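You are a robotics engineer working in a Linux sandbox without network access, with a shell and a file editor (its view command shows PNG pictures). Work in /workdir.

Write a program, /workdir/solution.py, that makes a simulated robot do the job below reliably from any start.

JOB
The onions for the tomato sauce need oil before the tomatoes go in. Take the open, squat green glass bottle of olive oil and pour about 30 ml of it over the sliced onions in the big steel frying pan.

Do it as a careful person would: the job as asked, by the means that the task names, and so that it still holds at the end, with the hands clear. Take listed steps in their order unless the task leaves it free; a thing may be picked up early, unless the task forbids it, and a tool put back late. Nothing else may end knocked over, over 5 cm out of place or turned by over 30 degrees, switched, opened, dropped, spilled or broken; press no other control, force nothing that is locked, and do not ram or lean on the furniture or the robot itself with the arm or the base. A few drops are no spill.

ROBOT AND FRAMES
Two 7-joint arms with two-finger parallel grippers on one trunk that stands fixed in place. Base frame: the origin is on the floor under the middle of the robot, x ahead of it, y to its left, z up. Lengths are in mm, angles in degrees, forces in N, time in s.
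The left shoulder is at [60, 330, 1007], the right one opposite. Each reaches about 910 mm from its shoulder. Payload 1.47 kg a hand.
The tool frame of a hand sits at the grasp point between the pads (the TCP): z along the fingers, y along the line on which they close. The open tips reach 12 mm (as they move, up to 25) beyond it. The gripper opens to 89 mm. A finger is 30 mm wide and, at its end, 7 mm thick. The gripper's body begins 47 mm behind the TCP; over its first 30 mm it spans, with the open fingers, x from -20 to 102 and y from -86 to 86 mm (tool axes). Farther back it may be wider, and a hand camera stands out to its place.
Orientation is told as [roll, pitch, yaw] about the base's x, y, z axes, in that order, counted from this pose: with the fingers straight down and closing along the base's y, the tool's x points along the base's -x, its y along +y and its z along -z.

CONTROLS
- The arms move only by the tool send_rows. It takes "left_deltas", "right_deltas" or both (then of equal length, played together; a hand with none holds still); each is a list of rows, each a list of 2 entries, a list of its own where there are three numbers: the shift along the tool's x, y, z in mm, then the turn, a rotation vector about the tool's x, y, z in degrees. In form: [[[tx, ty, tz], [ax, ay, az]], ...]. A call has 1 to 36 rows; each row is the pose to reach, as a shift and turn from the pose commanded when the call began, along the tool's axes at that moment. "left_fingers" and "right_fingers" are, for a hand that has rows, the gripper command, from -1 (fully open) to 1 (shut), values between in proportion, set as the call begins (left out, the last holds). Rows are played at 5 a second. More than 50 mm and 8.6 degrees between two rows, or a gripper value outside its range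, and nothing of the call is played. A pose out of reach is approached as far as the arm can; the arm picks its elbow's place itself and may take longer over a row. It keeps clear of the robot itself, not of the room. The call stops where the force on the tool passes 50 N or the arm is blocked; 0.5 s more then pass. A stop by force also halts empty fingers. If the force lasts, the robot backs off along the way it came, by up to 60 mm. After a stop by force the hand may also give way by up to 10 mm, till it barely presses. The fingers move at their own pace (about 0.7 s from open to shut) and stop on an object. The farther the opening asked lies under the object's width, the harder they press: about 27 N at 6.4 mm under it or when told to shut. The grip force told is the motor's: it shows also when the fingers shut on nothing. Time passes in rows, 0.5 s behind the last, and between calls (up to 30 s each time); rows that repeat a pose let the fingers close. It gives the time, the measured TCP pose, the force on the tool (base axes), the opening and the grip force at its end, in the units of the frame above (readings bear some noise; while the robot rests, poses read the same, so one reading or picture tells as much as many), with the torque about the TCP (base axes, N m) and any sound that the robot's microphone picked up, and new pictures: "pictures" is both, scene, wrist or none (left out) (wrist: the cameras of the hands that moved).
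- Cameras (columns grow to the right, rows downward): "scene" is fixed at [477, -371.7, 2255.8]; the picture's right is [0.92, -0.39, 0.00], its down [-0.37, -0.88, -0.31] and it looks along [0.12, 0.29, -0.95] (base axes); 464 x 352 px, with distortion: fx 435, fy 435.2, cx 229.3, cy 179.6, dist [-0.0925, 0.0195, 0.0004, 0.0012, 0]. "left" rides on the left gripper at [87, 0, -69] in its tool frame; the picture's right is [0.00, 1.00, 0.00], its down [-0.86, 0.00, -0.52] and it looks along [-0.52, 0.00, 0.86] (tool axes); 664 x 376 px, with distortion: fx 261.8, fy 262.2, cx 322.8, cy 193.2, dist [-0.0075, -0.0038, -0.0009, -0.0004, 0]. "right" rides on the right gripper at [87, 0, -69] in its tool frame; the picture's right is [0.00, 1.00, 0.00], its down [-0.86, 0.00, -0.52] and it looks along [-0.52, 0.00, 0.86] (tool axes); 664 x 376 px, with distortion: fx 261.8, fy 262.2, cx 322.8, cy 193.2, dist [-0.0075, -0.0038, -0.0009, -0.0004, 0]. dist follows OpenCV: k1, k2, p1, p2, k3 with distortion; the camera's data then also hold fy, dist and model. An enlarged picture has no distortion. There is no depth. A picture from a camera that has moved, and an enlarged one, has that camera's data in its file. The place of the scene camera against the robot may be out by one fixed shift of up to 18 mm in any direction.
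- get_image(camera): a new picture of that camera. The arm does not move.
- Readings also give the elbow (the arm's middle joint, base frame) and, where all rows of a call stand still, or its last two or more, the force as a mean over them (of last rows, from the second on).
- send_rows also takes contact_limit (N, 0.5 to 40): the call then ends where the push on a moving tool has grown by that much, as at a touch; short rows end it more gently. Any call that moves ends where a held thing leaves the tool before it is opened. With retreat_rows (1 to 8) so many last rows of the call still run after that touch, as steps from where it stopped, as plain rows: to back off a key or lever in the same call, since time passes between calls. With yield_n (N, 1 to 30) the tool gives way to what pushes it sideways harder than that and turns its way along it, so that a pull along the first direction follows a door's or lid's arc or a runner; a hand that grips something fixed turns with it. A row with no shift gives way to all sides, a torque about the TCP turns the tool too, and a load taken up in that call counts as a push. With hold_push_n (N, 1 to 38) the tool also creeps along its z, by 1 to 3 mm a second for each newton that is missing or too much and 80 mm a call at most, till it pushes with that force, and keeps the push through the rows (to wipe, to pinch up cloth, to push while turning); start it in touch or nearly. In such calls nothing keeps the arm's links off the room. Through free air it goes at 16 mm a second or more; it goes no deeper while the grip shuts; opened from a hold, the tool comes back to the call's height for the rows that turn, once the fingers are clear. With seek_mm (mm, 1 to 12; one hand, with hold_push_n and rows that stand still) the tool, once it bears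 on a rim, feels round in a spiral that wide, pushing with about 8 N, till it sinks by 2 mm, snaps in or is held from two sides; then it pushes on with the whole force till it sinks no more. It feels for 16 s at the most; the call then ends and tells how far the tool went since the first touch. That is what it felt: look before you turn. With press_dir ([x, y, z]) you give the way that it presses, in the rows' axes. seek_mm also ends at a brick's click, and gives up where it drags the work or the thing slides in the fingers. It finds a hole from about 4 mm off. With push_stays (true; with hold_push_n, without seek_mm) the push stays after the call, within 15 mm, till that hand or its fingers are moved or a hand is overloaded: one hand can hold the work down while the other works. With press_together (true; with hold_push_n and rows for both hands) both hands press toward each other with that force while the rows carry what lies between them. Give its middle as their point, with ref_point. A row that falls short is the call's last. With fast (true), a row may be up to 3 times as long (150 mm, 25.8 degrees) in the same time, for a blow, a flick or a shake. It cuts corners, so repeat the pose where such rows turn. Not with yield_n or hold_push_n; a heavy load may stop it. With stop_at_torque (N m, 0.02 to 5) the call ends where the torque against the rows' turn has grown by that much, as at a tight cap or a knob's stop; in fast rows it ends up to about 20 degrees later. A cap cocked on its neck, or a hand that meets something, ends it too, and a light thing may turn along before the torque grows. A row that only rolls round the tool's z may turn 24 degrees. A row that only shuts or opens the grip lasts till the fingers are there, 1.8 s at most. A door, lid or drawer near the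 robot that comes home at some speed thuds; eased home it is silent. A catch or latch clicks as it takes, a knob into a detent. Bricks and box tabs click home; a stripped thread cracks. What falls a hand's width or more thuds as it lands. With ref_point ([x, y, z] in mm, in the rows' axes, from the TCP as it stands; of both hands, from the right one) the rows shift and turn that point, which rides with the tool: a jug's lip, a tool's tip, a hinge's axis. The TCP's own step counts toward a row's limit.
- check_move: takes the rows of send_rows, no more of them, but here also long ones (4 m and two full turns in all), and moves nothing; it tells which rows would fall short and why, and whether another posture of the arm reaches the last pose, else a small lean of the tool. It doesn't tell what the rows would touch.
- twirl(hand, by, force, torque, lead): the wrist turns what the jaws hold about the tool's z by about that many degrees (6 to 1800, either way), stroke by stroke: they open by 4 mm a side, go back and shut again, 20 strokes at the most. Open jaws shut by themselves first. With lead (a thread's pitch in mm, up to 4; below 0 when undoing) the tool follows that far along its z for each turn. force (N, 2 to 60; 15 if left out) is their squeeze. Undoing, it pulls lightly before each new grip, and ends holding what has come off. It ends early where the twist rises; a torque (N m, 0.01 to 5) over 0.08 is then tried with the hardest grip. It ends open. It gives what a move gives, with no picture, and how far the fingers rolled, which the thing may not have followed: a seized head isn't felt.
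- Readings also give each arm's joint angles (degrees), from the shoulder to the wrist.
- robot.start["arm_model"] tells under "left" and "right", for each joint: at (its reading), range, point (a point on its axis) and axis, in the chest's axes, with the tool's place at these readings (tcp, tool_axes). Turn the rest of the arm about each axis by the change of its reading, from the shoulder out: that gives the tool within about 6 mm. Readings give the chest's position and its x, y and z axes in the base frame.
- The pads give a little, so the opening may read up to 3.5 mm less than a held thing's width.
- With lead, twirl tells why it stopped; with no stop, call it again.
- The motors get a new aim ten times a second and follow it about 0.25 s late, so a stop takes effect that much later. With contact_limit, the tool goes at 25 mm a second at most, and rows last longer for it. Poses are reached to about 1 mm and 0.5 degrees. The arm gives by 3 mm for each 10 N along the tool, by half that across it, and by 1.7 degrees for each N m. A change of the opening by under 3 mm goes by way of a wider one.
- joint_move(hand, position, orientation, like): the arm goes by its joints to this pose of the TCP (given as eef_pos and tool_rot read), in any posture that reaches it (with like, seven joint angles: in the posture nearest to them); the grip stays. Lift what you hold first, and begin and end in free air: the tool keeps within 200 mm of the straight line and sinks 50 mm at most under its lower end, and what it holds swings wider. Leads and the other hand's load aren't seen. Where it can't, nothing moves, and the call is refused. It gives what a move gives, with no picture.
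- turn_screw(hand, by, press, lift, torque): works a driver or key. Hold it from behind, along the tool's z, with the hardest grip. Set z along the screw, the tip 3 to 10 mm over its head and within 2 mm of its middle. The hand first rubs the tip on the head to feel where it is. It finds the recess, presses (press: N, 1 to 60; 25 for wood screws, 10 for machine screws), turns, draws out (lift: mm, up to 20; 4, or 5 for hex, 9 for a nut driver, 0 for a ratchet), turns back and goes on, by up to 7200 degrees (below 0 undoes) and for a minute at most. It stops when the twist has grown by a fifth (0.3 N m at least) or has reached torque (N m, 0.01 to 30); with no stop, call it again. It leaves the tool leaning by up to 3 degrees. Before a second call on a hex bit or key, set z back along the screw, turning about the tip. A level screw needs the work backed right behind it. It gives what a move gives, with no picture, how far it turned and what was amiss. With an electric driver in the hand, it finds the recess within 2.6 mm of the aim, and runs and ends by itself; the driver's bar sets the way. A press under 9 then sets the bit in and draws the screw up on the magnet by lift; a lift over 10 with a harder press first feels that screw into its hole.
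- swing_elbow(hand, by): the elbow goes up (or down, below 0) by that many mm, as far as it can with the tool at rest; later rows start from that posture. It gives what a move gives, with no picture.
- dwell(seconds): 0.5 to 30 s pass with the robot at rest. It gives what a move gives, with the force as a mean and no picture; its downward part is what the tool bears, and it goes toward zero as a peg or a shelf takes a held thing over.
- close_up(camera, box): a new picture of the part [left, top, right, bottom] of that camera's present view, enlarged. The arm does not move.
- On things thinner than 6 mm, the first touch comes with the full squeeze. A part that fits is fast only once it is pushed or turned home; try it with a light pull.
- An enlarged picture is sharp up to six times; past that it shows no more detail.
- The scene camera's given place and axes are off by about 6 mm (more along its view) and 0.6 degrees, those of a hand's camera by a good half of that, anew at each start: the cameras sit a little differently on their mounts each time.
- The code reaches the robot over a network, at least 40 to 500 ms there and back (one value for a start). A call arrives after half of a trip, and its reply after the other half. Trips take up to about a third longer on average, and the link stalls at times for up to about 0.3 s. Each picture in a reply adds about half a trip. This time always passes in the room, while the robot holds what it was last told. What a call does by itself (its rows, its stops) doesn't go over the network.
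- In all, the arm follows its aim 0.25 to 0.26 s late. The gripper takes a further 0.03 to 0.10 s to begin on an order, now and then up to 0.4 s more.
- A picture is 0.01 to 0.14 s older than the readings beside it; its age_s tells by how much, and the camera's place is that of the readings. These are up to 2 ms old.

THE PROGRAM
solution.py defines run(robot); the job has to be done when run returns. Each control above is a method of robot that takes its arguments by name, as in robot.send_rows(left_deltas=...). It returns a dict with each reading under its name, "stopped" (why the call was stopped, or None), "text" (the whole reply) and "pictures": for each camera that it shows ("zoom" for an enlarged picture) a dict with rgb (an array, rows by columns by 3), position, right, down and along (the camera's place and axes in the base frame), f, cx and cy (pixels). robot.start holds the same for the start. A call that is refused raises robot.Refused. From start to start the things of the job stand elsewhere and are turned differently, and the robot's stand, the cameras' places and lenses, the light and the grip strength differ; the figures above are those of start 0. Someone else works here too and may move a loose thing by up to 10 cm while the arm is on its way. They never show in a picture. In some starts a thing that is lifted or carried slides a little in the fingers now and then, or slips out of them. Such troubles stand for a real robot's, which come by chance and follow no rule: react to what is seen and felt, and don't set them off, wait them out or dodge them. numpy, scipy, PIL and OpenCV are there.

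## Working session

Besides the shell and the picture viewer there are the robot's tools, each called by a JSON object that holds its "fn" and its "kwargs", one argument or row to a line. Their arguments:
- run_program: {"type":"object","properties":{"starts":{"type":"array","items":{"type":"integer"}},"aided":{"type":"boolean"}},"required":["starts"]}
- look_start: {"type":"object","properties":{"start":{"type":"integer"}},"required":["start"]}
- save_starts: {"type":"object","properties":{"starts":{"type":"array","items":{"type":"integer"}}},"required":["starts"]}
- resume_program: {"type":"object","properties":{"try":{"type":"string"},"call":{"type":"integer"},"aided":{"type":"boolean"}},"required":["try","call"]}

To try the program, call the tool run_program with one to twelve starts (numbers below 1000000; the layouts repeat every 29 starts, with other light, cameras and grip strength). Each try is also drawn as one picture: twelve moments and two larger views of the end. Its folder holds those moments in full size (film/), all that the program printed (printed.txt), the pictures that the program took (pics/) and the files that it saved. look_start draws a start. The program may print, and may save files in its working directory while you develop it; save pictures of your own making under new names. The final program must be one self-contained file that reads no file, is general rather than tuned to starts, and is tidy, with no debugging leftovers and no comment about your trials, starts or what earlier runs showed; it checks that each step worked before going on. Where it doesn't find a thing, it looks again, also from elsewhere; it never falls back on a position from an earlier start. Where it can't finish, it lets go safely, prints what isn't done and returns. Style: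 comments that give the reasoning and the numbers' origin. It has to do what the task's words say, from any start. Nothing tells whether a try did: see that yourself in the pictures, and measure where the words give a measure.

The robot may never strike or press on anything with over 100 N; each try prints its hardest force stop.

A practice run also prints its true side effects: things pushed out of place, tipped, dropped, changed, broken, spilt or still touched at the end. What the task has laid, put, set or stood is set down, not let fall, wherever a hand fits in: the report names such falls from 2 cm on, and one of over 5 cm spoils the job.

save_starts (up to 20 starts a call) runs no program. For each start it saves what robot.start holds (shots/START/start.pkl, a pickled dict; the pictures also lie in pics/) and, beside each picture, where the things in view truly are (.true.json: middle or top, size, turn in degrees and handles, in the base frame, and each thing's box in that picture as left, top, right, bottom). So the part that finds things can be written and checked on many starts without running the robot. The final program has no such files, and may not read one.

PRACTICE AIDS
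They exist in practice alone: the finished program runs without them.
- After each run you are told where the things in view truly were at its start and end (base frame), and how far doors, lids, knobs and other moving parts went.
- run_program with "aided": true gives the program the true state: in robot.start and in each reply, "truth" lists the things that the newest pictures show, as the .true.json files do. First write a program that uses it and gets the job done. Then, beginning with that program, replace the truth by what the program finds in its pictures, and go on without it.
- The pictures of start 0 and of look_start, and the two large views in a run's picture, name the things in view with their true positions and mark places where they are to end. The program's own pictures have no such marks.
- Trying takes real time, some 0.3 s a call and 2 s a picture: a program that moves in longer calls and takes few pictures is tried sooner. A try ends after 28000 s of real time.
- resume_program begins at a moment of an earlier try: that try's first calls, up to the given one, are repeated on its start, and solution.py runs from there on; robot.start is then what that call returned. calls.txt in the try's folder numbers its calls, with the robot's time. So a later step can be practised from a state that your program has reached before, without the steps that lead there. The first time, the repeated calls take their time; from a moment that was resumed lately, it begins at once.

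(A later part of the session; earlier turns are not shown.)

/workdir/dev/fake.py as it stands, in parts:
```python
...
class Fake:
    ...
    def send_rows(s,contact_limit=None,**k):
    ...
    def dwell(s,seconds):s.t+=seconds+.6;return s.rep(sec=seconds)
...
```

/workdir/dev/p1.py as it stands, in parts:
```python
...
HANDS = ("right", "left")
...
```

View /workdir/dev/m.png

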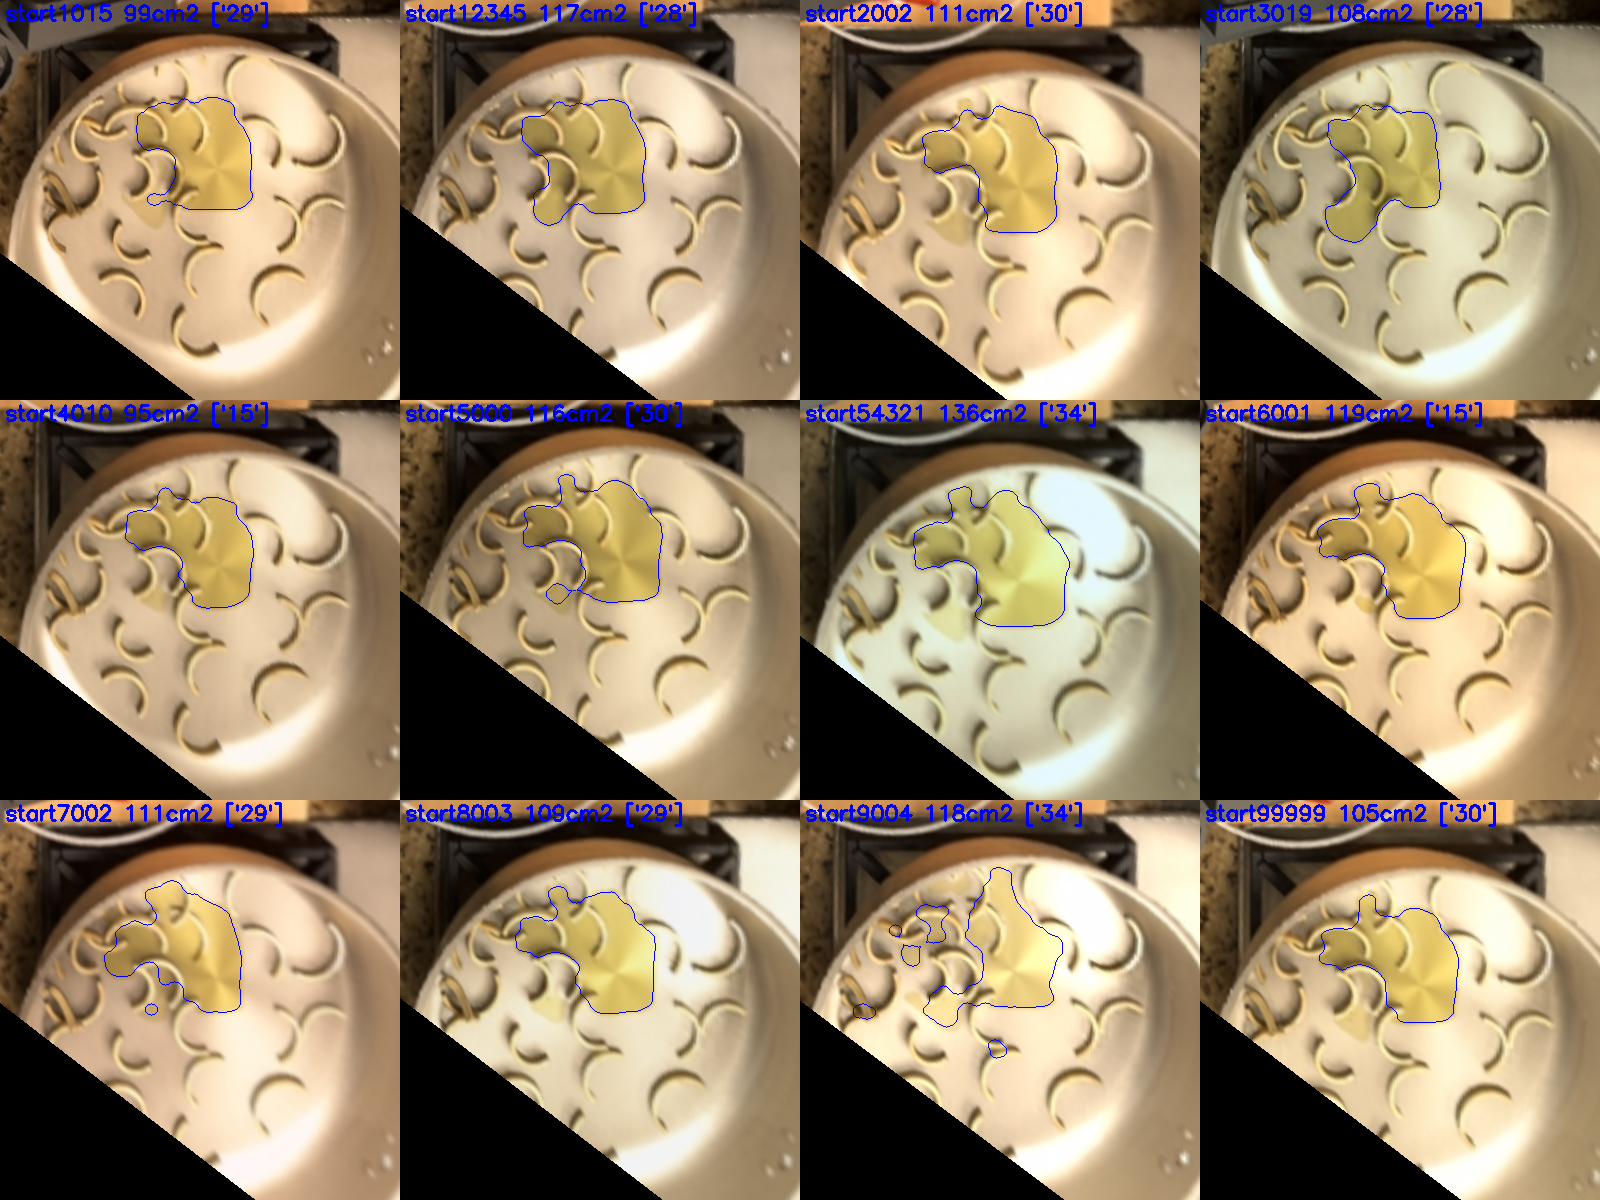

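```bash
cd /workdir/dev; cat pc.py; cat p2.py
```

```text
# The hold. At GRIP_HEIGHT the fingers' lower edge just meets the bottle's shoulder.
GRIP_HEIGHT = 156
NECK_WIDTHS = (31, 38)  # the neck is 35 thick, and the pads give by up to 3.5
LIFT = 200              # the left hand then passes over things as high as the neck
SUPPORT = 16            # push on the base: three times the 5 N that it bears when level

# The pour. The bottle's figures are measured; its shape sets them.
DOSE = 30                    # ml
OIL_WEIGHT = 0.91 * 9.81e-3  # N for each ml of olive oil
ONSET_TILT = 83              # the oil reaches the lip at this tilt ...
ONSET_WEIGHT = 8.5           # ... when the bottle weighs this much
ML_PER_DEGREE = 22           # of further tilt
WEIGHING = 15                # s: as long as the oil runs after a step
WEIGHING_NOISE = 0.06        # N: 0.5 N a reading, ten readings a second, two hands
WEIGHINGS = 15               # bring that noise under 2 ml

# -------------------------------------------------------------------- moving

class Failure(Exception):
    """A step that didn't work."""


class Arms:
    """Both arms, with the poses that they were last told."""

    def __init__(self, robot):
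        self.robot = robot
        self.reply = robot.start
        self.pose = {}
        self.read_poses(*HANDS)

    def read_poses(self, *hands):
        """Count further moves from where the hands really are."""
        self.pose.update({hand: measured_pose(self.reply, hand) for hand in hands})

    def play(self, paths, **options):
        """Follow a list of poses for each hand; False if that was stopped."""
        # Two more rows at the goal let the lagging arm arrive.
        count = max(map(len, paths.values())) + 2
        paths = {hand: path + path[-1:] * (count - len(path)) for hand, path in paths.items()}
        for part in np.array_split(range(count), np.ceil(count / MAX_ROWS)):
            rows = {hand + "_deltas": [as_row(inv(self.pose[hand]) @ path[i]) for i in part]
                    for hand, path in paths.items()}
            self.reply = self.robot.send_rows(**rows, **options)
            if self.reply["stopped"]:
                self.read_poses(*paths)
                return False
            self.pose.update({hand: path[part[-1]] for hand, path in paths.items()})
        return True

    def try_move(self, hand, goal, mm=30, **options):
        return self.play({hand: glide(self.pose[hand], goal, mm)}, **options)

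    def move(self, hand, goal, mm=30, **options):
        """Move through free air, and make sure that the hand has arrived."""
        if not self.try_move(hand, goal, mm, **options):
            raise Failure(f"the {hand} arm {self.reply['stopped']}")
        if norm(self.reply[hand + "_eef_pos"] - goal[:3, 3]) > 20:
            raise Failure(f"the {hand} hand can't reach {goal[:3, 3].round()}")

    def lost_touch(self):
        """Whether the last call was stopped by a thing leaving a hand, not by force."""
        return "left the tool" in (self.reply["stopped"] or "")

    def fingers(self, hand, command):
        self.play({hand: [self.pose[hand]] * 4}, **{hand + "_fingers": command})

    def forces(self, seconds=0.5):
        """The mean forces on the right and the left hand."""
        self.reply = self.robot.dwell(seconds=seconds)
        return [np.array(self.reply.get(hand + "_mean force", self.reply[hand + "_contact_force"]))
                for hand in HANDS]

    def load(self, seconds=0.5):
        """The weight on both hands; what they do to each other cancels."""
        return -sum(self.forces(seconds))[2]


def steady_mean(loads):
    """The mean of weighings, without those that a jolt has spoilt."""
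    loads = np.sort(loads)
    return loads[abs(loads - loads[len(loads) // 2]) < 4 * WEIGHING_NOISE].mean()


# ------------------------------------------------------------------- the job

# The hands in the bottle's frame, which sits in the neck at the grip's height,
# z along the bottle. The right leans down by 20 to keep its wrist over the things
# around. The left lies under the base (15 is half a finger's width), turned toward
# its own shoulder. It leans up by what it sags under load. Its body, 47 behind the
# TCP, clears the bottle's radius of 55, and its tips reach past the middle.
NECK_HOLD = pointing(0, 20) @ shift(-6 * Z)
BASE_HOLD = shift(-(GRIP_HEIGHT + 15) * Z) @ pointing(-35, -1.5) @ shift(-12 * Z)
BASE_BELOW = shift(-20 * Z) @ BASE_HOLD  # room for a bottle that has slid down
BASE_BEHIND = BASE_BELOW @ shift(-90 * Z)
BASE_ASIDE = BASE_BELOW @ shift([0, -110, -110])  # clear of the open right hand

OPEN, HALF_OPEN, SHUT = -1, 0, 1


class Job:
    def __init__(self, robot):
        self.robot = robot
        self.arms = Arms(robot)
        chest = np.array(robot.start["chest position"])
        self.shoulder = {"right": chest + [60, -330, 0], "left": chest + [60, 330, 0]}
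        self.left_rest = shift(self.shoulder["left"] + [520, -200, 215]) @ pointing(0, 0)
        self.mount_error = {"scene": np.zeros(3)}
        self.pan = None        # the middle of its rim
        self.onions = None     # the way from there to where the oil should land
        self.home = None       # the bottle's frame where it stood
        self.raised = None     # and where the left hand joins and leaves it
        self.base_hold = None  # the left hand in that frame, while it supports the base
        self.left_fingers = HALF_OPEN
        self.tilt = 0
        self.poured = 0.0

    # Finding the things.

    def look(self, camera):
        picture = self.robot.get_image(camera=camera)["pictures"][camera]
        if camera not in self.mount_error:
            reply = self.arms.reply
            self.mount_error[camera] = find_mount_error(picture, measured_pose(reply, camera),
                                                        reply[camera + "_width"])
        return View(picture, self.mount_error[camera])

    def survey(self, hand, headings):
        """Views of the worktop from high up, one heading after the other."""
        for heading in headings:
            self.arms.move(hand, shift(self.shoulder[hand]) @ turn(Z, heading)
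                           @ shift([400, 0, 335]) @ pointing(0, 28))
            yield self.look(hand)

    def locate_pan(self):
        rim_heights = np.arange(850, 1200, 10)  # those of a pan on any kitchen hob
        for view in self.survey("left", (-15, 10, -35, 35)):
            self.pan = find_pan(view, rim_heights, view.origin + 450 * view.axes[2], 450)
            if self.pan is not None:
                self.onions = find_onions(view, self.pan)
                return
        raise Failure("no pan with onions is to be seen")

    def locate_bottle(self):
        for view in self.survey("right", (5, -20, 25)):
            foot = find_bottle(view)
            if foot is not None:
                return foot
        raise Failure("no upright oil bottle is to be seen")

    # Getting the arms ready.

    def unwind_wrists(self):
        """Roll the last joints to the middle of their range, in rows under 24 degrees."""
        paths = {}
        for hand, sign in (("right", -1), ("left", 1)):
            roll = sign * self.arms.reply[hand + "_joint angles"][6]
            paths[hand] = [self.arms.pose[hand] @ turn(Z, roll * k / 8) for k in range(1, 9)]
        if not self.arms.play(paths):
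            raise Failure("the wrists are blocked")

    def ready_left_arm(self):
        """Level the left hand out to the side, where its elbow can be swung up.

        Levelled straight ahead, wrist and elbow would hang down among the things.
        """
        shoulder = self.shoulder["left"]
        self.arms.move("left", shift(shoulder + [420, 0, 295]) @ pointing(50, 30),
                       left_fingers=self.left_fingers)
        self.arms.move("left", shift(shoulder + [500, 0, 255]) @ pointing(45, 0))
        self.robot.swing_elbow(hand="left", by=150)
        self.arms.move("left", self.left_rest)
        if self.arms.reply["left_elbow"][2] < self.left_rest[2, 3]:
            raise Failure("the left elbow stays too low")

    # Taking the bottle.

    def heading(self, place):
        """The direction of a place from the right shoulder."""
        x, y, _ = place - self.shoulder["right"]
        return np.degrees(np.arctan2(y, x))

    def standing(self, foot):
        return shift(foot + GRIP_HEIGHT * Z) @ turn(Z, self.heading(foot))

    def holds_neck(self):
        return NECK_WIDTHS[0] < self.arms.reply["right_width"] < NECK_WIDTHS[1]

    def grip_neck(self, foot):
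        """Close in look by look, and grip; the bottle's frame, or None.

        The fingers stay higher than the bottle until the last look, so that
        they don't hit it if someone has moved it.
        """
        arms = self.arms
        arms.move("right", self.standing(foot) @ shift([-135, 0, 70]) @ NECK_HOLD)
        foot = find_bottle(self.look("right"))
        if foot is None:
            return None
        arms.move("right", self.standing(foot) @ shift([-22, 0, 58]) @ NECK_HOLD)
        arms.read_poses("right")
        seen = fit_bottle(self.look("right"), foot)
        if seen is None or norm(seen - foot) > 20:  # the two looks should agree
            return None
        if arms.try_move("right", self.standing(seen) @ NECK_HOLD, contact_limit=4):
            arms.fingers("right", SHUT)
            if self.holds_neck():
                return self.standing(seen)
        self.let_go()
        return None

    def let_go(self):
        self.arms.fingers("right", OPEN)
        self.arms.move("right", shift(65 * Z) @ self.arms.pose["right"] @ shift(-20 * Z))

    def lift(self, frame):
        """Raise the bottle and bring the left fingers under it; False if it slips out."""
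        arms = self.arms
        lifted = shift(LIFT * Z) @ frame
        # The left arm is all but straight at 880 from its shoulder.
        away = (frame[:3, 3] - self.shoulder["left"]) * [1, 1, 0]
        self.raised = shift(away * min(0, 880 / norm(away) - 1)) @ lifted
        arms.move("left", self.raised @ BASE_ASIDE)
        for hand, goal in (("right", lifted @ NECK_HOLD), ("right", self.raised @ NECK_HOLD),
                           ("left", self.raised @ BASE_BEHIND), ("left", self.raised @ BASE_BELOW)):
            arrived = arms.try_move(hand, goal, 16)
            if not self.holds_neck():
                return False
            if not arrived:
                raise Failure(f"the {hand} arm {arms.reply['stopped']}")
        return True

    def pick_up(self):
        for _ in range(6):
            frame = self.grip_neck(self.locate_bottle())
            if frame is None:
                continue
            if self.home is None:
                self.home = frame
            if self.lift(frame):
                return
            print("The bottle slipped out; looking for it again.")
            self.arms.move("left", self.raised @ BASE_ASIDE)
            self.let_go()
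        raise Failure("the bottle could not be picked up")

    # Holding it with two hands.

    def support_base(self):
        """Feel for the base with the left hand, and clamp the bottle between the hands."""
        arms = self.arms
        self.base_hold = BASE_HOLD
        if arms.try_move("left", shift(12 * Z) @ self.raised @ BASE_HOLD, 2, contact_limit=3):
            raise Failure("the left hand doesn't meet the bottle's base")
        found = NECK_HOLD @ inv(measured_pose(arms.reply, "right")) @ arms.pose["left"]
        # If the bottle has slid down, its mouth would pour onto the fingers.
        if BASE_HOLD[2, 3] - found[2, 3] > 4:
            self.regrip()
        self.base_hold = shift(8 * Z) @ BASE_HOLD
        self.carry(self.raised)
        if not self.tighten():
            raise Failure("the bottle doesn't sit firmly between the hands")

    def regrip(self):
        """Stand the bottle on the left fingers and raise its neck into a new grip."""
        self.arms.fingers("right", HALF_OPEN)
        # The left arm sags by 3 under the bottle.
        self.arms.try_move("left", shift(3 * Z) @ self.raised @ BASE_HOLD, 2)
        self.arms.fingers("right", SHUT)

    def bottle_frame(self):
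        return self.arms.pose["right"] @ inv(NECK_HOLD)

    def carry(self, goal):
        """Move the bottle's frame with both hands as one."""
        for _ in range(6):
            frames = glide(self.bottle_frame(), goal, 15, 2)
            arrived = self.arms.play({"right": [frame @ NECK_HOLD for frame in frames],
                                      "left": [frame @ self.base_hold for frame in frames]})
            if not self.holds_neck():
                raise Failure("the bottle has slipped out of the hands")
            if arrived:
                return
            # With the neck still held, a lost touch at the base does no harm.
            if not self.arms.lost_touch():
                break
        raise Failure(f"the arms {self.arms.reply['stopped']}")

    def tighten(self):
        """Keep up the push on the base, which holds it by friction; False if that fails."""
        frame = self.bottle_frame()
        for _ in range(10):
            _, on_left = self.arms.forces()
            missing = SUPPORT + on_left @ frame[:3, 2]
            if abs(missing) < 3:
                return True
            # Together the arms give by 1 to 2 mm for each newton; past 45 they
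            # can't be pushing on the base any more.
            pushed = shift(np.clip(missing, -5, 5) * Z) @ self.base_hold
            if pushed[2, 3] - BASE_HOLD[2, 3] > 45:
                break
            self.base_hold = pushed
            self.carry(frame)
        return False

    # Pouring.

    def over_pan(self, tilt):
        """The bottle's frame with its mouth over the onions."""
        spot = self.pan + self.onions
        # The base and the left hand, 215 down the bottle and 50 across it, stay
        # 40 over the rim.
        height = 40 + 215 * np.cos(np.radians(tilt)) + 50 * np.sin(np.radians(tilt))
        # The base swings to the left. The oil falls 30 to the right: the lip is 15
        # beyond the grip, and the push on the base bends the arm by as much. An
        # axis 8 degrees off the right hand's keeps that arm's wrist up.
        return (shift(spot + height * Z) @ turn(Z, self.heading(spot) + 8) @ shift(30 * Y)
                @ turn(X, tilt) @ turn(Z, -8))

    def bring_to_pan(self):
        """Carry the bottle over, and make sure that the pan is still under it."""
        for _ in range(3):
            self.carry(self.over_pan(0))
            sightings = (find_pan(self.look(camera), [self.pan[2]], self.pan, 150)
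                         for camera in ("right", "scene"))
            pan = next((pan for pan in sightings if pan is not None), None)
            if pan is None:
                break
            if norm(pan - self.pan) < 35:  # within the scene camera's error
                return
            self.pan = pan
        raise Failure("the pan is not to be seen under the bottle")

    def tilt_to(self, goal):
        """Tilt in stages, since the arms give differently at each angle."""
        rising = goal > self.tilt
        stages = int(np.ceil(abs(goal - self.tilt) / 22))
        for tilt in np.linspace(self.tilt, goal, stages + 1)[1:]:
            self.tilt = tilt
            self.carry(self.over_pan(tilt))
            if not self.tighten() and rising:
                raise Failure("the bottle doesn't sit firmly between the hands")

    def weigh(self, expected):
        """One weighing of the bottle, checked to be within 1 N (nearly four doses).

        Friction on the base can spread the left fingers until they pinch it, and
        that hand then reads several newtons off. Opening by 4.5 mm frees them.
        """
        while abs((load := self.arms.load(WEIGHING)) - expected) > 1:
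            if self.left_fingers < -0.45:  # any wider, they would leave the base
                raise Failure("the hands don't feel the bottle's weight")
            self.left_fingers -= 0.1
            self.arms.fingers("left", self.left_fingers)
            self.tilt_to(self.tilt - 0.1)  # renews the clamp without letting out oil
        return load

    def weigh_poured(self, full):
        """The oil that has left, weighed no longer than it takes to see that it's too little."""
        loads = []
        for count in range(1, WEIGHINGS + 1):
            loads.append(self.weigh(full))
            poured = (full - steady_mean(loads)) / OIL_WEIGHT
            doubt = 3 * WEIGHING_NOISE / OIL_WEIGHT / np.sqrt(count)
            if -doubt < poured < DOSE - doubt:
                break
        return poured

    def pour(self):
        """Tilt step by step until the bottle is lighter by the dose.

        Oil runs only until its level is down to the lip, so each step lets out
        a bounded portion, and there is time to weigh it.
        """
        upright = self.arms.load(WEIGHING)
        extra_oil = max(0, upright - ONSET_WEIGHT) / OIL_WEIGHT
        # Start 4 degrees short, since the bottle may lean by 3 in the hands.
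        self.tilt_to(ONSET_TILT - extra_oil / ML_PER_DEGREE - 4)
        full = steady_mean([self.weigh(upright) for _ in range(WEIGHINGS)])
        least = 2  # ml; a smaller step would be lost in the joints' friction
        while self.poured < DOSE - 2:
            if self.tilt > 100:
                raise Failure("too little oil comes out")
            # More can be poured, but nothing taken back: go for a third of what
            # is missing, and grow bolder only as the last steps fail to bring it.
            portion = (DOSE - self.poured) / 3
            if portion < least:
                portion, least = least, least + 0.5
            self.tilt_to(self.tilt + min(portion, DOSE / 3) / ML_PER_DEGREE)
            self.poured = self.weigh_poured(full)

    # Putting the bottle back.

    def withdraw_support(self):
        """Hand the weight back to the right hand, and see that it holds before leaving."""
        arms = self.arms
        for _ in range(4):
            arrived = arms.try_move("left", self.raised @ BASE_BELOW, 3)
            if not self.holds_neck():
                self.regrip()
            elif arrived:
                self.base_hold = None
                arms.move("left", self.raised @ BASE_BEHIND)
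                return
        raise Failure("the right hand can't take the bottle over")

    def set_down(self):
        """Lower the bottle onto its place until that bears it."""
        arms = self.arms
        for height in (LIFT, 20):
            arrived = arms.try_move("right", shift(height * Z) @ self.home @ NECK_HOLD, 16)
            if not self.holds_neck():
                print("The bottle slipped out over its place.")
                return
            if not arrived:
                raise Failure("the bottle's place is blocked")
        arms.try_move("right", shift(-15 * Z) @ self.home @ NECK_HOLD, 2, contact_limit=6)
        # A jolt can feel like the touch, so step on, over all those 35 mm if need
        # be, until three quarters of the weight are off the hand.
        for _ in range(24):
            if arms.load() < 2:
                return
            arms.try_move("right", shift(-1.5 * Z) @ arms.pose["right"])
        raise Failure("the bottle finds nothing to stand on")

    def put_back(self):
        """Stand the bottle where it stood and clear the hands, however far the job got."""
        if self.home is None:
            return
        if self.base_hold is not None and self.holds_neck():
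            self.tilt_to(0)
            self.carry(self.raised)
            self.withdraw_support()
        self.arms.move("left", self.raised @ BASE_ASIDE)
        if self.holds_neck():
            self.set_down()
        self.let_go()
        self.arms.move("left", self.left_rest)
        if norm(self.locate_bottle()[:2] - self.home[:2, 3]) > 50:
            raise Failure("the bottle is not back in its place")


def run(robot):
    job = Job(robot)
    try:
        job.unwind_wrists()
        job.locate_pan()
        job.ready_left_arm()
        job.pick_up()
        job.support_base()
        job.bring_to_pan()
        job.pour()
    except (Failure, robot.Refused) as problem:
        print(f"The pouring isn't done: {problem}.")
    try:
        job.put_back()
    except (Failure, robot.Refused) as problem:
        print(f"The bottle isn't put back: {problem}.")
    print(f"Poured about {max(job.poured, 0):.0f} ml of oil.")
```

```bash
cd /workdir; ls runs | tail -15; tail -30 runs/022_start4010/printed.txt; sed -n 100,115p runs/022_start4010/calls.txt | cut -c1-300; ls runs/022_start4010
```

```text
020_start213
020_start214
021_start210
022_start1015
022_start12345
022_start2002
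022_start3019
022_start4010
022_start5000
022_start54321
022_start6001
022_start7002
022_start8003
022_start9004
022_start99999
The pouring isn't done: the controller broke the call off; the robot may have moved.
Poured about 15 ml of oil.
100 600.6 s dwell
101 616.2 s dwell
102 617.4 s send_rows
103 618.5 s dwell
104 634.0 s dwell
105 649.6 s dwell
106 665.3 s dwell
107 666.5 s send_rows
108 667.5 s dwell
109 684.5 s send_rows
110 685.5 s dwell
111 686.7 s send_rows
112 687.8 s dwell
113 689.0 s send_rows
114 690.0 s dwell
115 691.2 s send_rows
calls.txt
film
film.png
pics
printed.txt
solution.py
```

```bash
cd /workdir/dev; ls; cat e6.py; echo ------; cat e5.py; echo ------; cat build.py; echo -----; cat dbg.py; echo -----; cat fake.py
```

```text
build.py
cam.py
data.py
dbg.py
e1.py
e2.py
e3.py
e4.py
e5.py
e6.py
fake.py
final_020.py
k2.py
k3.py
k4.py
k5.py
kin.py
level.py
lg
lib.py
log.txt
m.png
m0.png
m1.png
m2.png
mont.py
p1.py
p2.py
pc.py
pud.py
sim.py
sim2.py
steps.py
steps2.py
t1.py
t2.py
t3.py
t4.py
v.py
vis.py


def run(robot):
    arms=Arms(robot)
    def pr():
        F=arms.forces();L=arms.reply;print(L['right_eef_pos'],round(arms.pose['right'][2,3],1),F[0].round(1),L['right_torque'],L['right_width'])
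    print(robot.start['stopped']);pr()
    for k in range(10):
        arms.try_move('right',shift(-1.5*Z)@arms.pose['right']);pr()
    robot.get_image(camera='right')
    arms.fingers('right',OPEN);arms.move("right", shift(65 * Z) @ arms.pose["right"] @ shift(-20 * Z))
------


def run(robot):
    job=Job(robot);arms=job.arms;L=robot.start
    # rebuild the state of the try: nominal pose from the pan, support from the measured gap
    job.pan=np.array([617,203,1050.]);job.tilt=84.6
    best=None
    R=arms.pose['right']
    job.onions=np.zeros(3)
    for _ in range(3):
        e=R[:3,3]-[14,-11,-1]-(job.over_pan(job.tilt)@NECK_HOLD)[:3,3];job.onions=job.onions+e
    F=job.over_pan(job.tilt);job.base_hold=shift(24*Z)@BASE_HOLD
    arms.pose={'right':F@NECK_HOLD,'left':F@job.base_hold}
    for k in range(4):
        print(job.weigh(8.47),job.left_fingers,arms.reply['left_grasp_force'],arms.reply['left_mean force'],arms.reply['time'])
        job.tilt_to(job.tilt+.1)
    for t in (63,42,21,0):
        job.tilt_to(t);print(t,arms.reply['time'],arms.reply['left_grasp_force'])
------
import sys
s=open('/workdir/dev/p1.py').read().replace('#CONSTANTS\n',open('/workdir/dev/pc.py').read())+open('/workdir/dev/p2.py').read()
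for n in sys.argv[1:]: s+=open(f'/workdir/dev/{n}.py').read()
open('/workdir/solution.py','w').write(s)
-----


# ---- debugging wrapper (development only)
_run = run
class _Spy:
    def __init__(s, robot):
        s.r = robot; s.start = robot.start; s.Refused = robot.Refused; s.n = 0; s.f = open('log.txt', 'w')
    def __getattr__(s, name):
        def call(**k):
            import sys
            fr = sys._getframe(1); st = []
            while fr and fr.f_code.co_name != 'run':
                st.append(fr.f_code.co_name); fr = fr.f_back
            job = fr.f_locals.get('job')
            try: L = getattr(s.r, name)(**k)
            except s.Refused as e:
                print('REFUSED', name, e, file=s.f, flush=True); raise
            s.n += 1
            o = f"{s.n} {'/'.join(x[:7] for x in st[::-1] if x not in ('play','try_move'))[-34:]} t{L.get('time')}"
            if name != 'get_image':
                r1 = lambda v: ','.join(f'{x:.1f}' for x in v)
                r0 = lambda v: ','.join(f'{x:.0f}' for x in v)
                o += f" w{L['right_width']}"
                for h in HANDS:
                    o += f" {h[0].upper()}[{r1(L[h+'_eef_pos'])}] F[{r1(L.get(h+'_mean force', L[h+'_contact_force']))}] T{np.linalg.norm(L[h+'_torque']):.2f}"
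                    if name == 'dwell': o += f" e[{r0(L[h+'_eef_pos']-job.arms.pose[h][:3,3])}]"
                if name == 'dwell': o += f" W{-L['right_mean force'][2]-L['left_mean force'][2]:.2f} ml{job.poured:.1f}"
                o += f" cmd{job.tilt:.1f}"
                b = [t for t in L.get('truth', []) if 'oil bottle' in t['name']]
                if b:
                    P = measured_pose(L, 'right') @ np.linalg.inv(NECK_HOLD)
                    o += f" tilt{b[0]['tilt']} rel[{r1((np.linalg.inv(P) @ np.r_[b[0]['centre'], 1])[:3])}]"
                o += f" | qr[{r0(L['right_joint angles'])}] ql[{r0(L['left_joint angles'])}] g{L['right_grasp_force']}"
                if L['stopped']: o += '\n   STOP ' + L['stopped']
                for key in L:
                    if 'sound' in key: o += f'\n   {key}: {L[key]}'
            print(o, file=s.f, flush=True)
            return L
        return call
_bring, _back = Job.bring_to_pan, Job.tilt_to
def _b(job):
    _bring(job); job.robot.dwell(seconds=3); job.robot.get_image(camera='left')
    print(file=job.robot.f, *('pan', job.pan.round(), job.onions.round(), 'home', job.home[:3, 3].round(1)))
def _t(job, tilt):
    if tilt == 0:
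        job.robot.get_image(camera='right'); job.robot.get_image(camera='scene')
    _back(job, tilt)
    if tilt == 0:
        job.robot.dwell(seconds=4); job.robot.get_image(camera='left')
Job.bring_to_pan, Job.tilt_to = _b, _t
def run(robot): _run(_Spy(robot))
-----
import sys;sys.path.insert(0,'..')
import solution as S,numpy as np,pickle
from k5 import Sim,kl,kr,swing
from lib import rpy_of,Rot
class Fake:
    class Refused(Exception):pass
    def __init__(s,st,foot):
        s.start=pickle.load(open(f'../shots/{st}/start.pkl','rb'));s.t=0;s.foot=np.array(foot,float)
        s.a={'right':Sim(kr,s.start['right_joint angles']),'left':Sim(kl,s.start['left_joint angles'])}
        for h,a in s.a.items():
            P=S.measured_pose(s.start,h);a.play([(P[:3,3],P[:3,:3])])
        s.w={'right':89,'left':89};s.ml=0;s.maxe=0
    def T(s,h):
        P=np.eye(4);P[:3,:3]=s.a[h].R;P[:3,3]=s.a[h].p;return P
    def F(s):
        if s.w['right']>40:return np.zeros(3),np.zeros(3)
        B=s.T('right')@np.linalg.inv(S.NECK_HOLD);s.ml=max(s.ml,22*(np.degrees(np.arccos(min(1,B[2,2])))-85.3))
        rel=(np.linalg.inv(B@S.BASE_HOLD)@s.T('left'))[:3,3]
        L=-B[:3,2]*2*max(0,rel[0])*(np.linalg.norm(rel[1:])<20)
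        return np.array([0,0,-8.48+s.ml*.00893+3*max(0,s.foot[2]+156-B[2,3])])-L,L
    def rep(s,stop=None,sec=.4):
        r={'time':round(s.t,1),'stopped':stop,'pictures':{}}
        for (h,a),F in zip(s.a.items(),s.F()):
            r.update({h+'_eef_pos':list(a.k.fk(a.q)[0]),h+'_tool_rot':list(rpy_of(a.R)),h+'_width':s.w[h],h+'_joint angles':list(a.q),h+'_elbow':list(a.k.fk(a.q)[2][3]),
             h+'_mean force':list(F+np.random.randn(3)*.11/sec**.5),h+'_contact_force':list(F),h+'_torque':[0,0,0],h+'_grasp_force':27})
        return r
    def send_rows(s,contact_limit=None,**k):
        P={}
        for h,a in s.a.items():
            if h+'_fingers' in k:s.w[h]=max(35.5 if h=='right' else 0,44.5*(1-k[h+'_fingers']))
            if h+'_deltas' in k:
                P[h]=[(a.p+a.R@t,a.R@Rot.from_rotvec(r,degrees=True).as_matrix()) for t,r in k[h+'_deltas']];n=len(P[h]);assert n<=36
        F0=np.array(s.F())
        for i in range(n):
            for h in P:
                a=s.a[h];p,R=P[h][i];assert np.linalg.norm(p-a.p)<50
                v=Rot.from_matrix(a.R.T@R).as_rotvec(degrees=True);assert np.linalg.norm(v)<8.6 or (np.linalg.norm(v[:2])<1e-3 and abs(v[2])<24),v
                a.play([(p,R)]);s.maxe=max(s.maxe,a.e)
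            s.t+=.2
            if contact_limit and np.abs(np.array(s.F())-F0).max()>contact_limit:return s.rep('stopped: touch')
        s.t+=.8;return s.rep()
    def dwell(s,seconds):s.t+=seconds+.6;return s.rep(sec=seconds)
    def swing_elbow(s,hand,by):swing(s.a[hand],by);return s.rep()
    def get_image(s,camera):
        r=s.rep();r['pictures']=s.start['pictures'];return r
import warnings;warnings.simplefilter('ignore')
S.find_mount_error=lambda *a:np.zeros(3);S.find_onions=lambda *a:np.array([-25,-30,0.])
for foot in eval(sys.argv[1]):
    f=Fake(0,foot)
    S.find_bottle=S.fit_bottle=lambda *a:f.foot
    S.find_pan=lambda *a:np.array([617,203,1050.])
    S.run(f);print(foot,'true',round(f.ml,1),'t',round(f.t),'ik',round(f.maxe,3))
```

```bash
cd /workdir; cat runs/022_start4010/calls.txt | sed -n 55,150p | tr '\n' ';'; echo; cat runs/022_start6001/calls.txt | sed -n 85,130p | tr '\n' ';'
```

```text
55 304.4 s dwell;56 320.0 s dwell;57 335.6 s dwell;58 336.8 s send_rows;59 337.8 s dwell;60 353.4 s dwell;61 354.6 s send_rows;62 355.6 s dwell;63 371.2 s dwell;64 372.4 s send_rows;65 373.5 s dwell;66 389.0 s dwell;67 390.2 s send_rows;68 391.3 s dwell;69 406.8 s dwell;70 408.0 s send_rows;71 409.1 s dwell;72 424.7 s dwell;73 425.9 s send_rows;74 426.9 s dwell;75 442.5 s dwell;76 443.7 s send_rows;77 444.7 s dwell;78 460.3 s dwell;79 461.5 s send_rows;80 462.6 s dwell;81 478.1 s dwell;82 479.3 s send_rows;83 480.4 s dwell;84 481.6 s send_rows;85 482.6 s dwell;86 498.2 s dwell;87 499.4 s send_rows;88 500.4 s dwell;89 516.0 s dwell;90 531.6 s dwell;91 532.8 s send_rows;92 533.9 s dwell;93 549.4 s dwell;94 550.6 s send_rows;95 551.7 s dwell;96 567.2 s dwell;97 568.4 s send_rows;98 569.5 s dwell;99 585.0 s dwell;100 600.6 s dwell;101 616.2 s dwell;102 617.4 s send_rows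;103 618.5 s dwell;104 634.0 s dwell;105 649.6 s dwell;106 665.3 s dwell;107 666.5 s send_rows;108 667.5 s dwell;109 684.5 s send_rows;110 685.5 s dwell;111 686.7 s send_rows;112 687.8 s dwell;113 689.0 s send_rows;114 690.0 s dwell;115 691.2 s send_rows;116 692.3 s dwell;117 695.5 s send_rows;118 696.5 s dwell;119 699.7 s send_rows;120 700.8 s dwell;121 702.0 s send_rows;122 703.0 s dwell;123 706.2 s send_rows;124 707.3 s dwell;125 708.5 s send_rows;126 709.5 s dwell;127 710.7 s send_rows;128 711.8 s dwell;129 719.0 s send_rows;130 723.3 s send_rows;131 724.9 s send_rows;132 726.7 s send_rows;133 727.9 s send_rows;134 731.3 s send_rows;135 735.1 s send_rows;136 736.2 s dwell;137 737.4 s send_rows;138 738.5 s dwell;139 741.8 s send_rows;140 743.8 s send_rows;141 746.6 s send_rows;142 749.4 s send_rows;143 749.5 s get_image;
85 502.5 s send_rows;86 503.6 s dwell;87 519.4 s dwell;88 520.6 s send_rows;89 521.8 s dwell;90 537.4 s dwell;91 538.6 s send_rows;92 539.8 s dwell;93 555.4 s dwell;94 556.7 s send_rows;95 557.8 s dwell;96 573.5 s dwell;97 589.1 s dwell;98 590.3 s send_rows;99 591.5 s dwell;100 607.1 s dwell;101 622.7 s dwell;102 638.3 s dwell;103 639.6 s send_rows;104 640.7 s dwell;105 656.4 s dwell;106 672.0 s dwell;107 687.6 s dwell;108 703.2 s dwell;109 704.5 s send_rows;110 705.6 s dwell;111 721.3 s dwell;112 736.9 s dwell;113 738.2 s send_rows;114 739.3 s dwell;115 756.6 s send_rows;116 757.8 s dwell;117 759.0 s send_rows;118 760.1 s dwell;119 761.4 s send_rows;120 762.5 s dwell;121 763.7 s send_rows;122 764.9 s dwell;123 768.1 s send_rows;124 769.3 s dwell;125 772.5 s send_rows;126 773.7 s dwell;127 774.9 s send_rows;128 776.1 s dwell;129 779.3 s send_rows;130 780.4 s dwell;
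```

```bash
cd /workdir/dev; cat > e7.py <<'EOF'


def run(robot):
    import time
    def pr(tag, L):
        print(tag, L['time'], L['stopped'], *[f"{h} {L[h+'_eef_pos']} {L[h+'_tool_rot']} F{L.get(h+'_mean force', L[h+'_contact_force'])} w{L[h+'_width']}" for h in HANDS])
    pr('start', robot.start)
    t0=time.time()
    try:
        pr('dwell15', robot.dwell(seconds=15))
    except robot.Refused as e:
        print('refused', repr(e), e.args, getattr(e,'__dict__',None))
    print('real', time.time()-t0)
    pr('dwell', robot.dwell(seconds=0.5))
    pr('dwell', robot.dwell(seconds=2))
    z=[[[0,0,0],[0,0,0]]]*3
    pr('zero', robot.send_rows(left_deltas=z,right_deltas=z))
    pr('dwell', robot.dwell(seconds=2))
EOF
python build.py e7
```

```text
(no output)
```

{"fn": "resume_program", "kwargs": {
  "try": "022_start4010",
  "call": 108
}}

```text
start 4010: the program ran to its end; ended at 691 s after 5 calls; force stops 0; side effects: oil bottle tipped; picture: runs/023_start4010/film.png
truly, at the start (base frame, mm): olive oil bottle middle [718.0, -268.0, 1065.0], turned 175.0 degrees; frying pan middle [760.0, 262.0, 1033.0], turned 32.0 degrees; peeled tomato middle [499.0, -74.0, 1051.0]; onion slice middle [524.0, 185.0, 1002.0], turned -130.0 degrees; onion slice middle [541.0, 136.0, 997.0], turned -128.0 degrees; onion slice middle [554.0, 131.0, 999.0], turned 179.0 degrees; onion slice middle [529.0, 226.0, 997.0], turned -158.0 degrees; onion slice middle [546.0, 195.0, 993.0], turned 61.0 degrees; peeled tomato middle [497.0, -97.0, 1024.0]; onion slice middle [567.0, 126.0, 993.0], turned 134.0 degrees; peeled tomato middle [551.0, -66.0, 1038.0]; tuna can middle [614.0, -506.0, 1103.0], turned 152.0 degrees; peeled tomato middle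 [474.0, -146.0, 1025.0]; parmesan chunk middle [517.0, -395.0, 1013.0], turned 166.0 degrees; onion slice middle [600.0, 99.0, 993.0], turned 128.0 degrees; onion slice middle [603.0, 121.0, 997.0], turned -85.0 degrees
truly, at the end (base frame, mm): olive oil bottle middle [589.0, 225.0, 1154.0], turned -135.0 degrees; frying pan middle [760.0, 262.0, 1033.0], turned 32.0 degrees; onion slice middle [632.0, 168.0, 993.0], turned -37.0 degrees; onion slice middle [529.0, 226.0, 997.0], turned -158.0 degrees; onion slice middle [608.0, 179.0, 993.0], turned 11.0 degrees; onion slice middle [603.0, 121.0, 997.0], turned -85.0 degrees; onion slice middle [657.0, 222.0, 993.0], turned 163.0 degrees; onion slice middle [657.0, 128.0, 993.0], turned -7.0 degrees; onion slice middle [595.0, 292.0, 993.0], turned -42.0 degrees; onion slice middle [594.0, 249.0, 993.0], turned 137.0 degrees; onion slice middle [524.0, 185.0, 1002.0], turned -130.0 degrees; onion slice middle [546.0, 195.0, 993.0], turned 61.0 degrees; onion slice middle [639.0, 79.0, 999.0], turned -24.0 degrees; onion slice middle [600.0, 99.0, 993.0], turned 128.0 degrees; onion slice middle [567.0, 126.0, 993.0], turned 134.0 degrees; onion slice middle [553.0, 131.0, 999.0], turned 178.0 degrees
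start 667.5 None right [638.6, 172.1, 1162.6] [-80.4, 2.8, 156.1] F[11.85, -8.61, -3.97] w35.7 left [510.8, 288.4, 1154.7] [-47.0, 6.3, 137.6] F[-12.31, 8.79, -4.48] w44.9
dwell15 683.1 None right [638.6, 172.1, 1162.7] [-80.4, 2.8, 156.1] F[12.16, -8.45, -3.8] w35.7 left [510.8, 288.4, 1154.8] [-47.0, 6.3, 137.6] F[-12.22, 8.41, -4.48] w44.9
real 442.5454955101013
dwell 684.2 None right [638.6, 172.1, 1162.7] [-80.4, 2.8, 156.1] F[12.11, -8.59, -3.95] w35.7 left [510.8, 288.3, 1154.8] [-47.0, 6.3, 137.6] F[-12.05, 8.66, -4.45] w44.9
dwell 686.8 None right [638.6, 172.1, 1162.7] [-80.4, 2.8, 156.1] F[12.15, -8.46, -3.75] w35.7 left [510.8, 288.3, 1154.8] [-47.0, 6.3, 137.6] F[-12.01, 8.29, -4.73] w44.9
zero 687.9 None right [638.6, 172.1, 1162.7] [-80.4, 2.8, 156.1] F[12.27, -8.51, -3.7] w35.7 left [510.8, 288.3, 1154.8] [-47.0, 6.3, 137.6] F[-12.33, 8.37, -4.44] w44.9
dwell 690.5 None right [638.6, 172.1, 1162.7] [-80.4, 2.8, 156.1] F[12.24, -8.43, -3.73] w35.7 left [510.8, 288.3, 1154.8] [-47.0, 6.3, 137.6] F[-12.19, 8.4, -4.35] w44.9
```

```bash
cd /workdir/dev; sed -i 's/robot.dwell(seconds=15)/robot.dwell(seconds=30)/' e7.py; python build.py e7
```

```text
(no output)
```

{"fn": "resume_program", "kwargs": {
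  "try": "022_start4010",
  "call": 108
}}

```text
start 4010: the program ran to its end; ended at 691 s after 5 calls; force stops 0; side effects: oil bottle tipped; picture: runs/024_start4010/film.png
truly, at the start (base frame, mm): olive oil bottle middle [718.0, -268.0, 1065.0], turned 175.0 degrees; frying pan middle [760.0, 262.0, 1033.0], turned 32.0 degrees; peeled tomato middle [499.0, -74.0, 1051.0]; onion slice middle [524.0, 185.0, 1002.0], turned -130.0 degrees; onion slice middle [541.0, 136.0, 997.0], turned -128.0 degrees; onion slice middle [554.0, 131.0, 999.0], turned 179.0 degrees; onion slice middle [529.0, 226.0, 997.0], turned -158.0 degrees; onion slice middle [546.0, 195.0, 993.0], turned 61.0 degrees; peeled tomato middle [497.0, -97.0, 1024.0]; onion slice middle [567.0, 126.0, 993.0], turned 134.0 degrees; peeled tomato middle [551.0, -66.0, 1038.0]; tuna can middle [614.0, -506.0, 1103.0], turned 152.0 degrees; peeled tomato middle [474.0, -146.0, 1025.0]; parmesan chunk middle [517.0, -395.0, 1013.0], turned 166.0 degrees; onion slice middle [600.0, 99.0, 993.0], turned 128.0 degrees; onion slice middle [603.0, 121.0, 997.0], turned -85.0 degrees
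truly, at the end (base frame, mm): olive oil bottle middle [591.0, 223.0, 1147.0], turned -136.0 degrees; frying pan middle [760.0, 262.0, 1033.0], turned 32.0 degrees; onion slice middle [632.0, 168.0, 993.0], turned -37.0 degrees; onion slice middle [608.0, 179.0, 993.0], turned 11.0 degrees; onion slice middle [529.0, 226.0, 997.0], turned -158.0 degrees; onion slice middle [657.0, 128.0, 993.0], turned -7.0 degrees; onion slice middle [657.0, 222.0, 993.0], turned 163.0 degrees; onion slice middle [595.0, 292.0, 993.0], turned -42.0 degrees; onion slice middle [639.0, 79.0, 999.0], turned -24.0 degrees; onion slice middle [594.0, 249.0, 993.0], turned 137.0 degrees; onion slice middle [524.0, 185.0, 1002.0], turned -130.0 degrees; onion slice middle [546.0, 195.0, 993.0], turned 61.0 degrees; onion slice middle [734.0, 144.0, 993.0], turned -21.0 degrees; onion slice middle [668.0, 268.0, 993.0], turned -138.0 degrees; onion slice middle [712.0, 79.0, 993.0], turned -138.0 degrees; onion slice middle [752.0, 230.0, 993.0], turned 11.0 degrees
start 667.5 None right [638.6, 172.1, 1162.6] [-80.4, 2.8, 156.1] F[11.85, -8.61, -3.97] w35.7 left [510.8, 288.4, 1154.7] [-47.0, 6.3, 137.6] F[-12.31, 8.79, -4.48] w44.9
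refused Refused('the controller broke the call off; the robot may have moved') ('the controller broke the call off; the robot may have moved',) {}
real 490.8177411556244
dwell 684.8 None right [640.7, 169.8, 1160.7] [-79.6, 4.4, 155.8] F[2.15, -1.67, -9.33] w35.7 left [510.6, 289.1, 1156.7] [-47.1, 6.6, 137.8] F[-2.43, 1.46, 1.38] w44.4
dwell 687.3 None right [640.7, 169.9, 1160.7] [-79.6, 4.4, 155.8] F[2.09, -1.71, -9.23] w35.7 left [510.6, 289.1, 1156.7] [-47.1, 6.5, 137.8] F[-1.95, 1.85, 0.85] w44.4
zero 688.5 None right [640.7, 169.9, 1160.7] [-79.6, 4.4, 155.8] F[2.21, -1.58, -9.26] w35.7 left [510.6, 289.1, 1156.7] [-47.1, 6.5, 137.8] F[-2.11, 1.52, 0.91] w44.4
dwell 691.1 None right [640.7, 169.9, 1160.7] [-79.6, 4.4, 155.8] F[1.98, -1.64, -9.19] w35.7 left [510.6, 289.2, 1156.7] [-47.1, 6.5, 137.8] F[-2.06, 1.68, 0.94] w44.4
```

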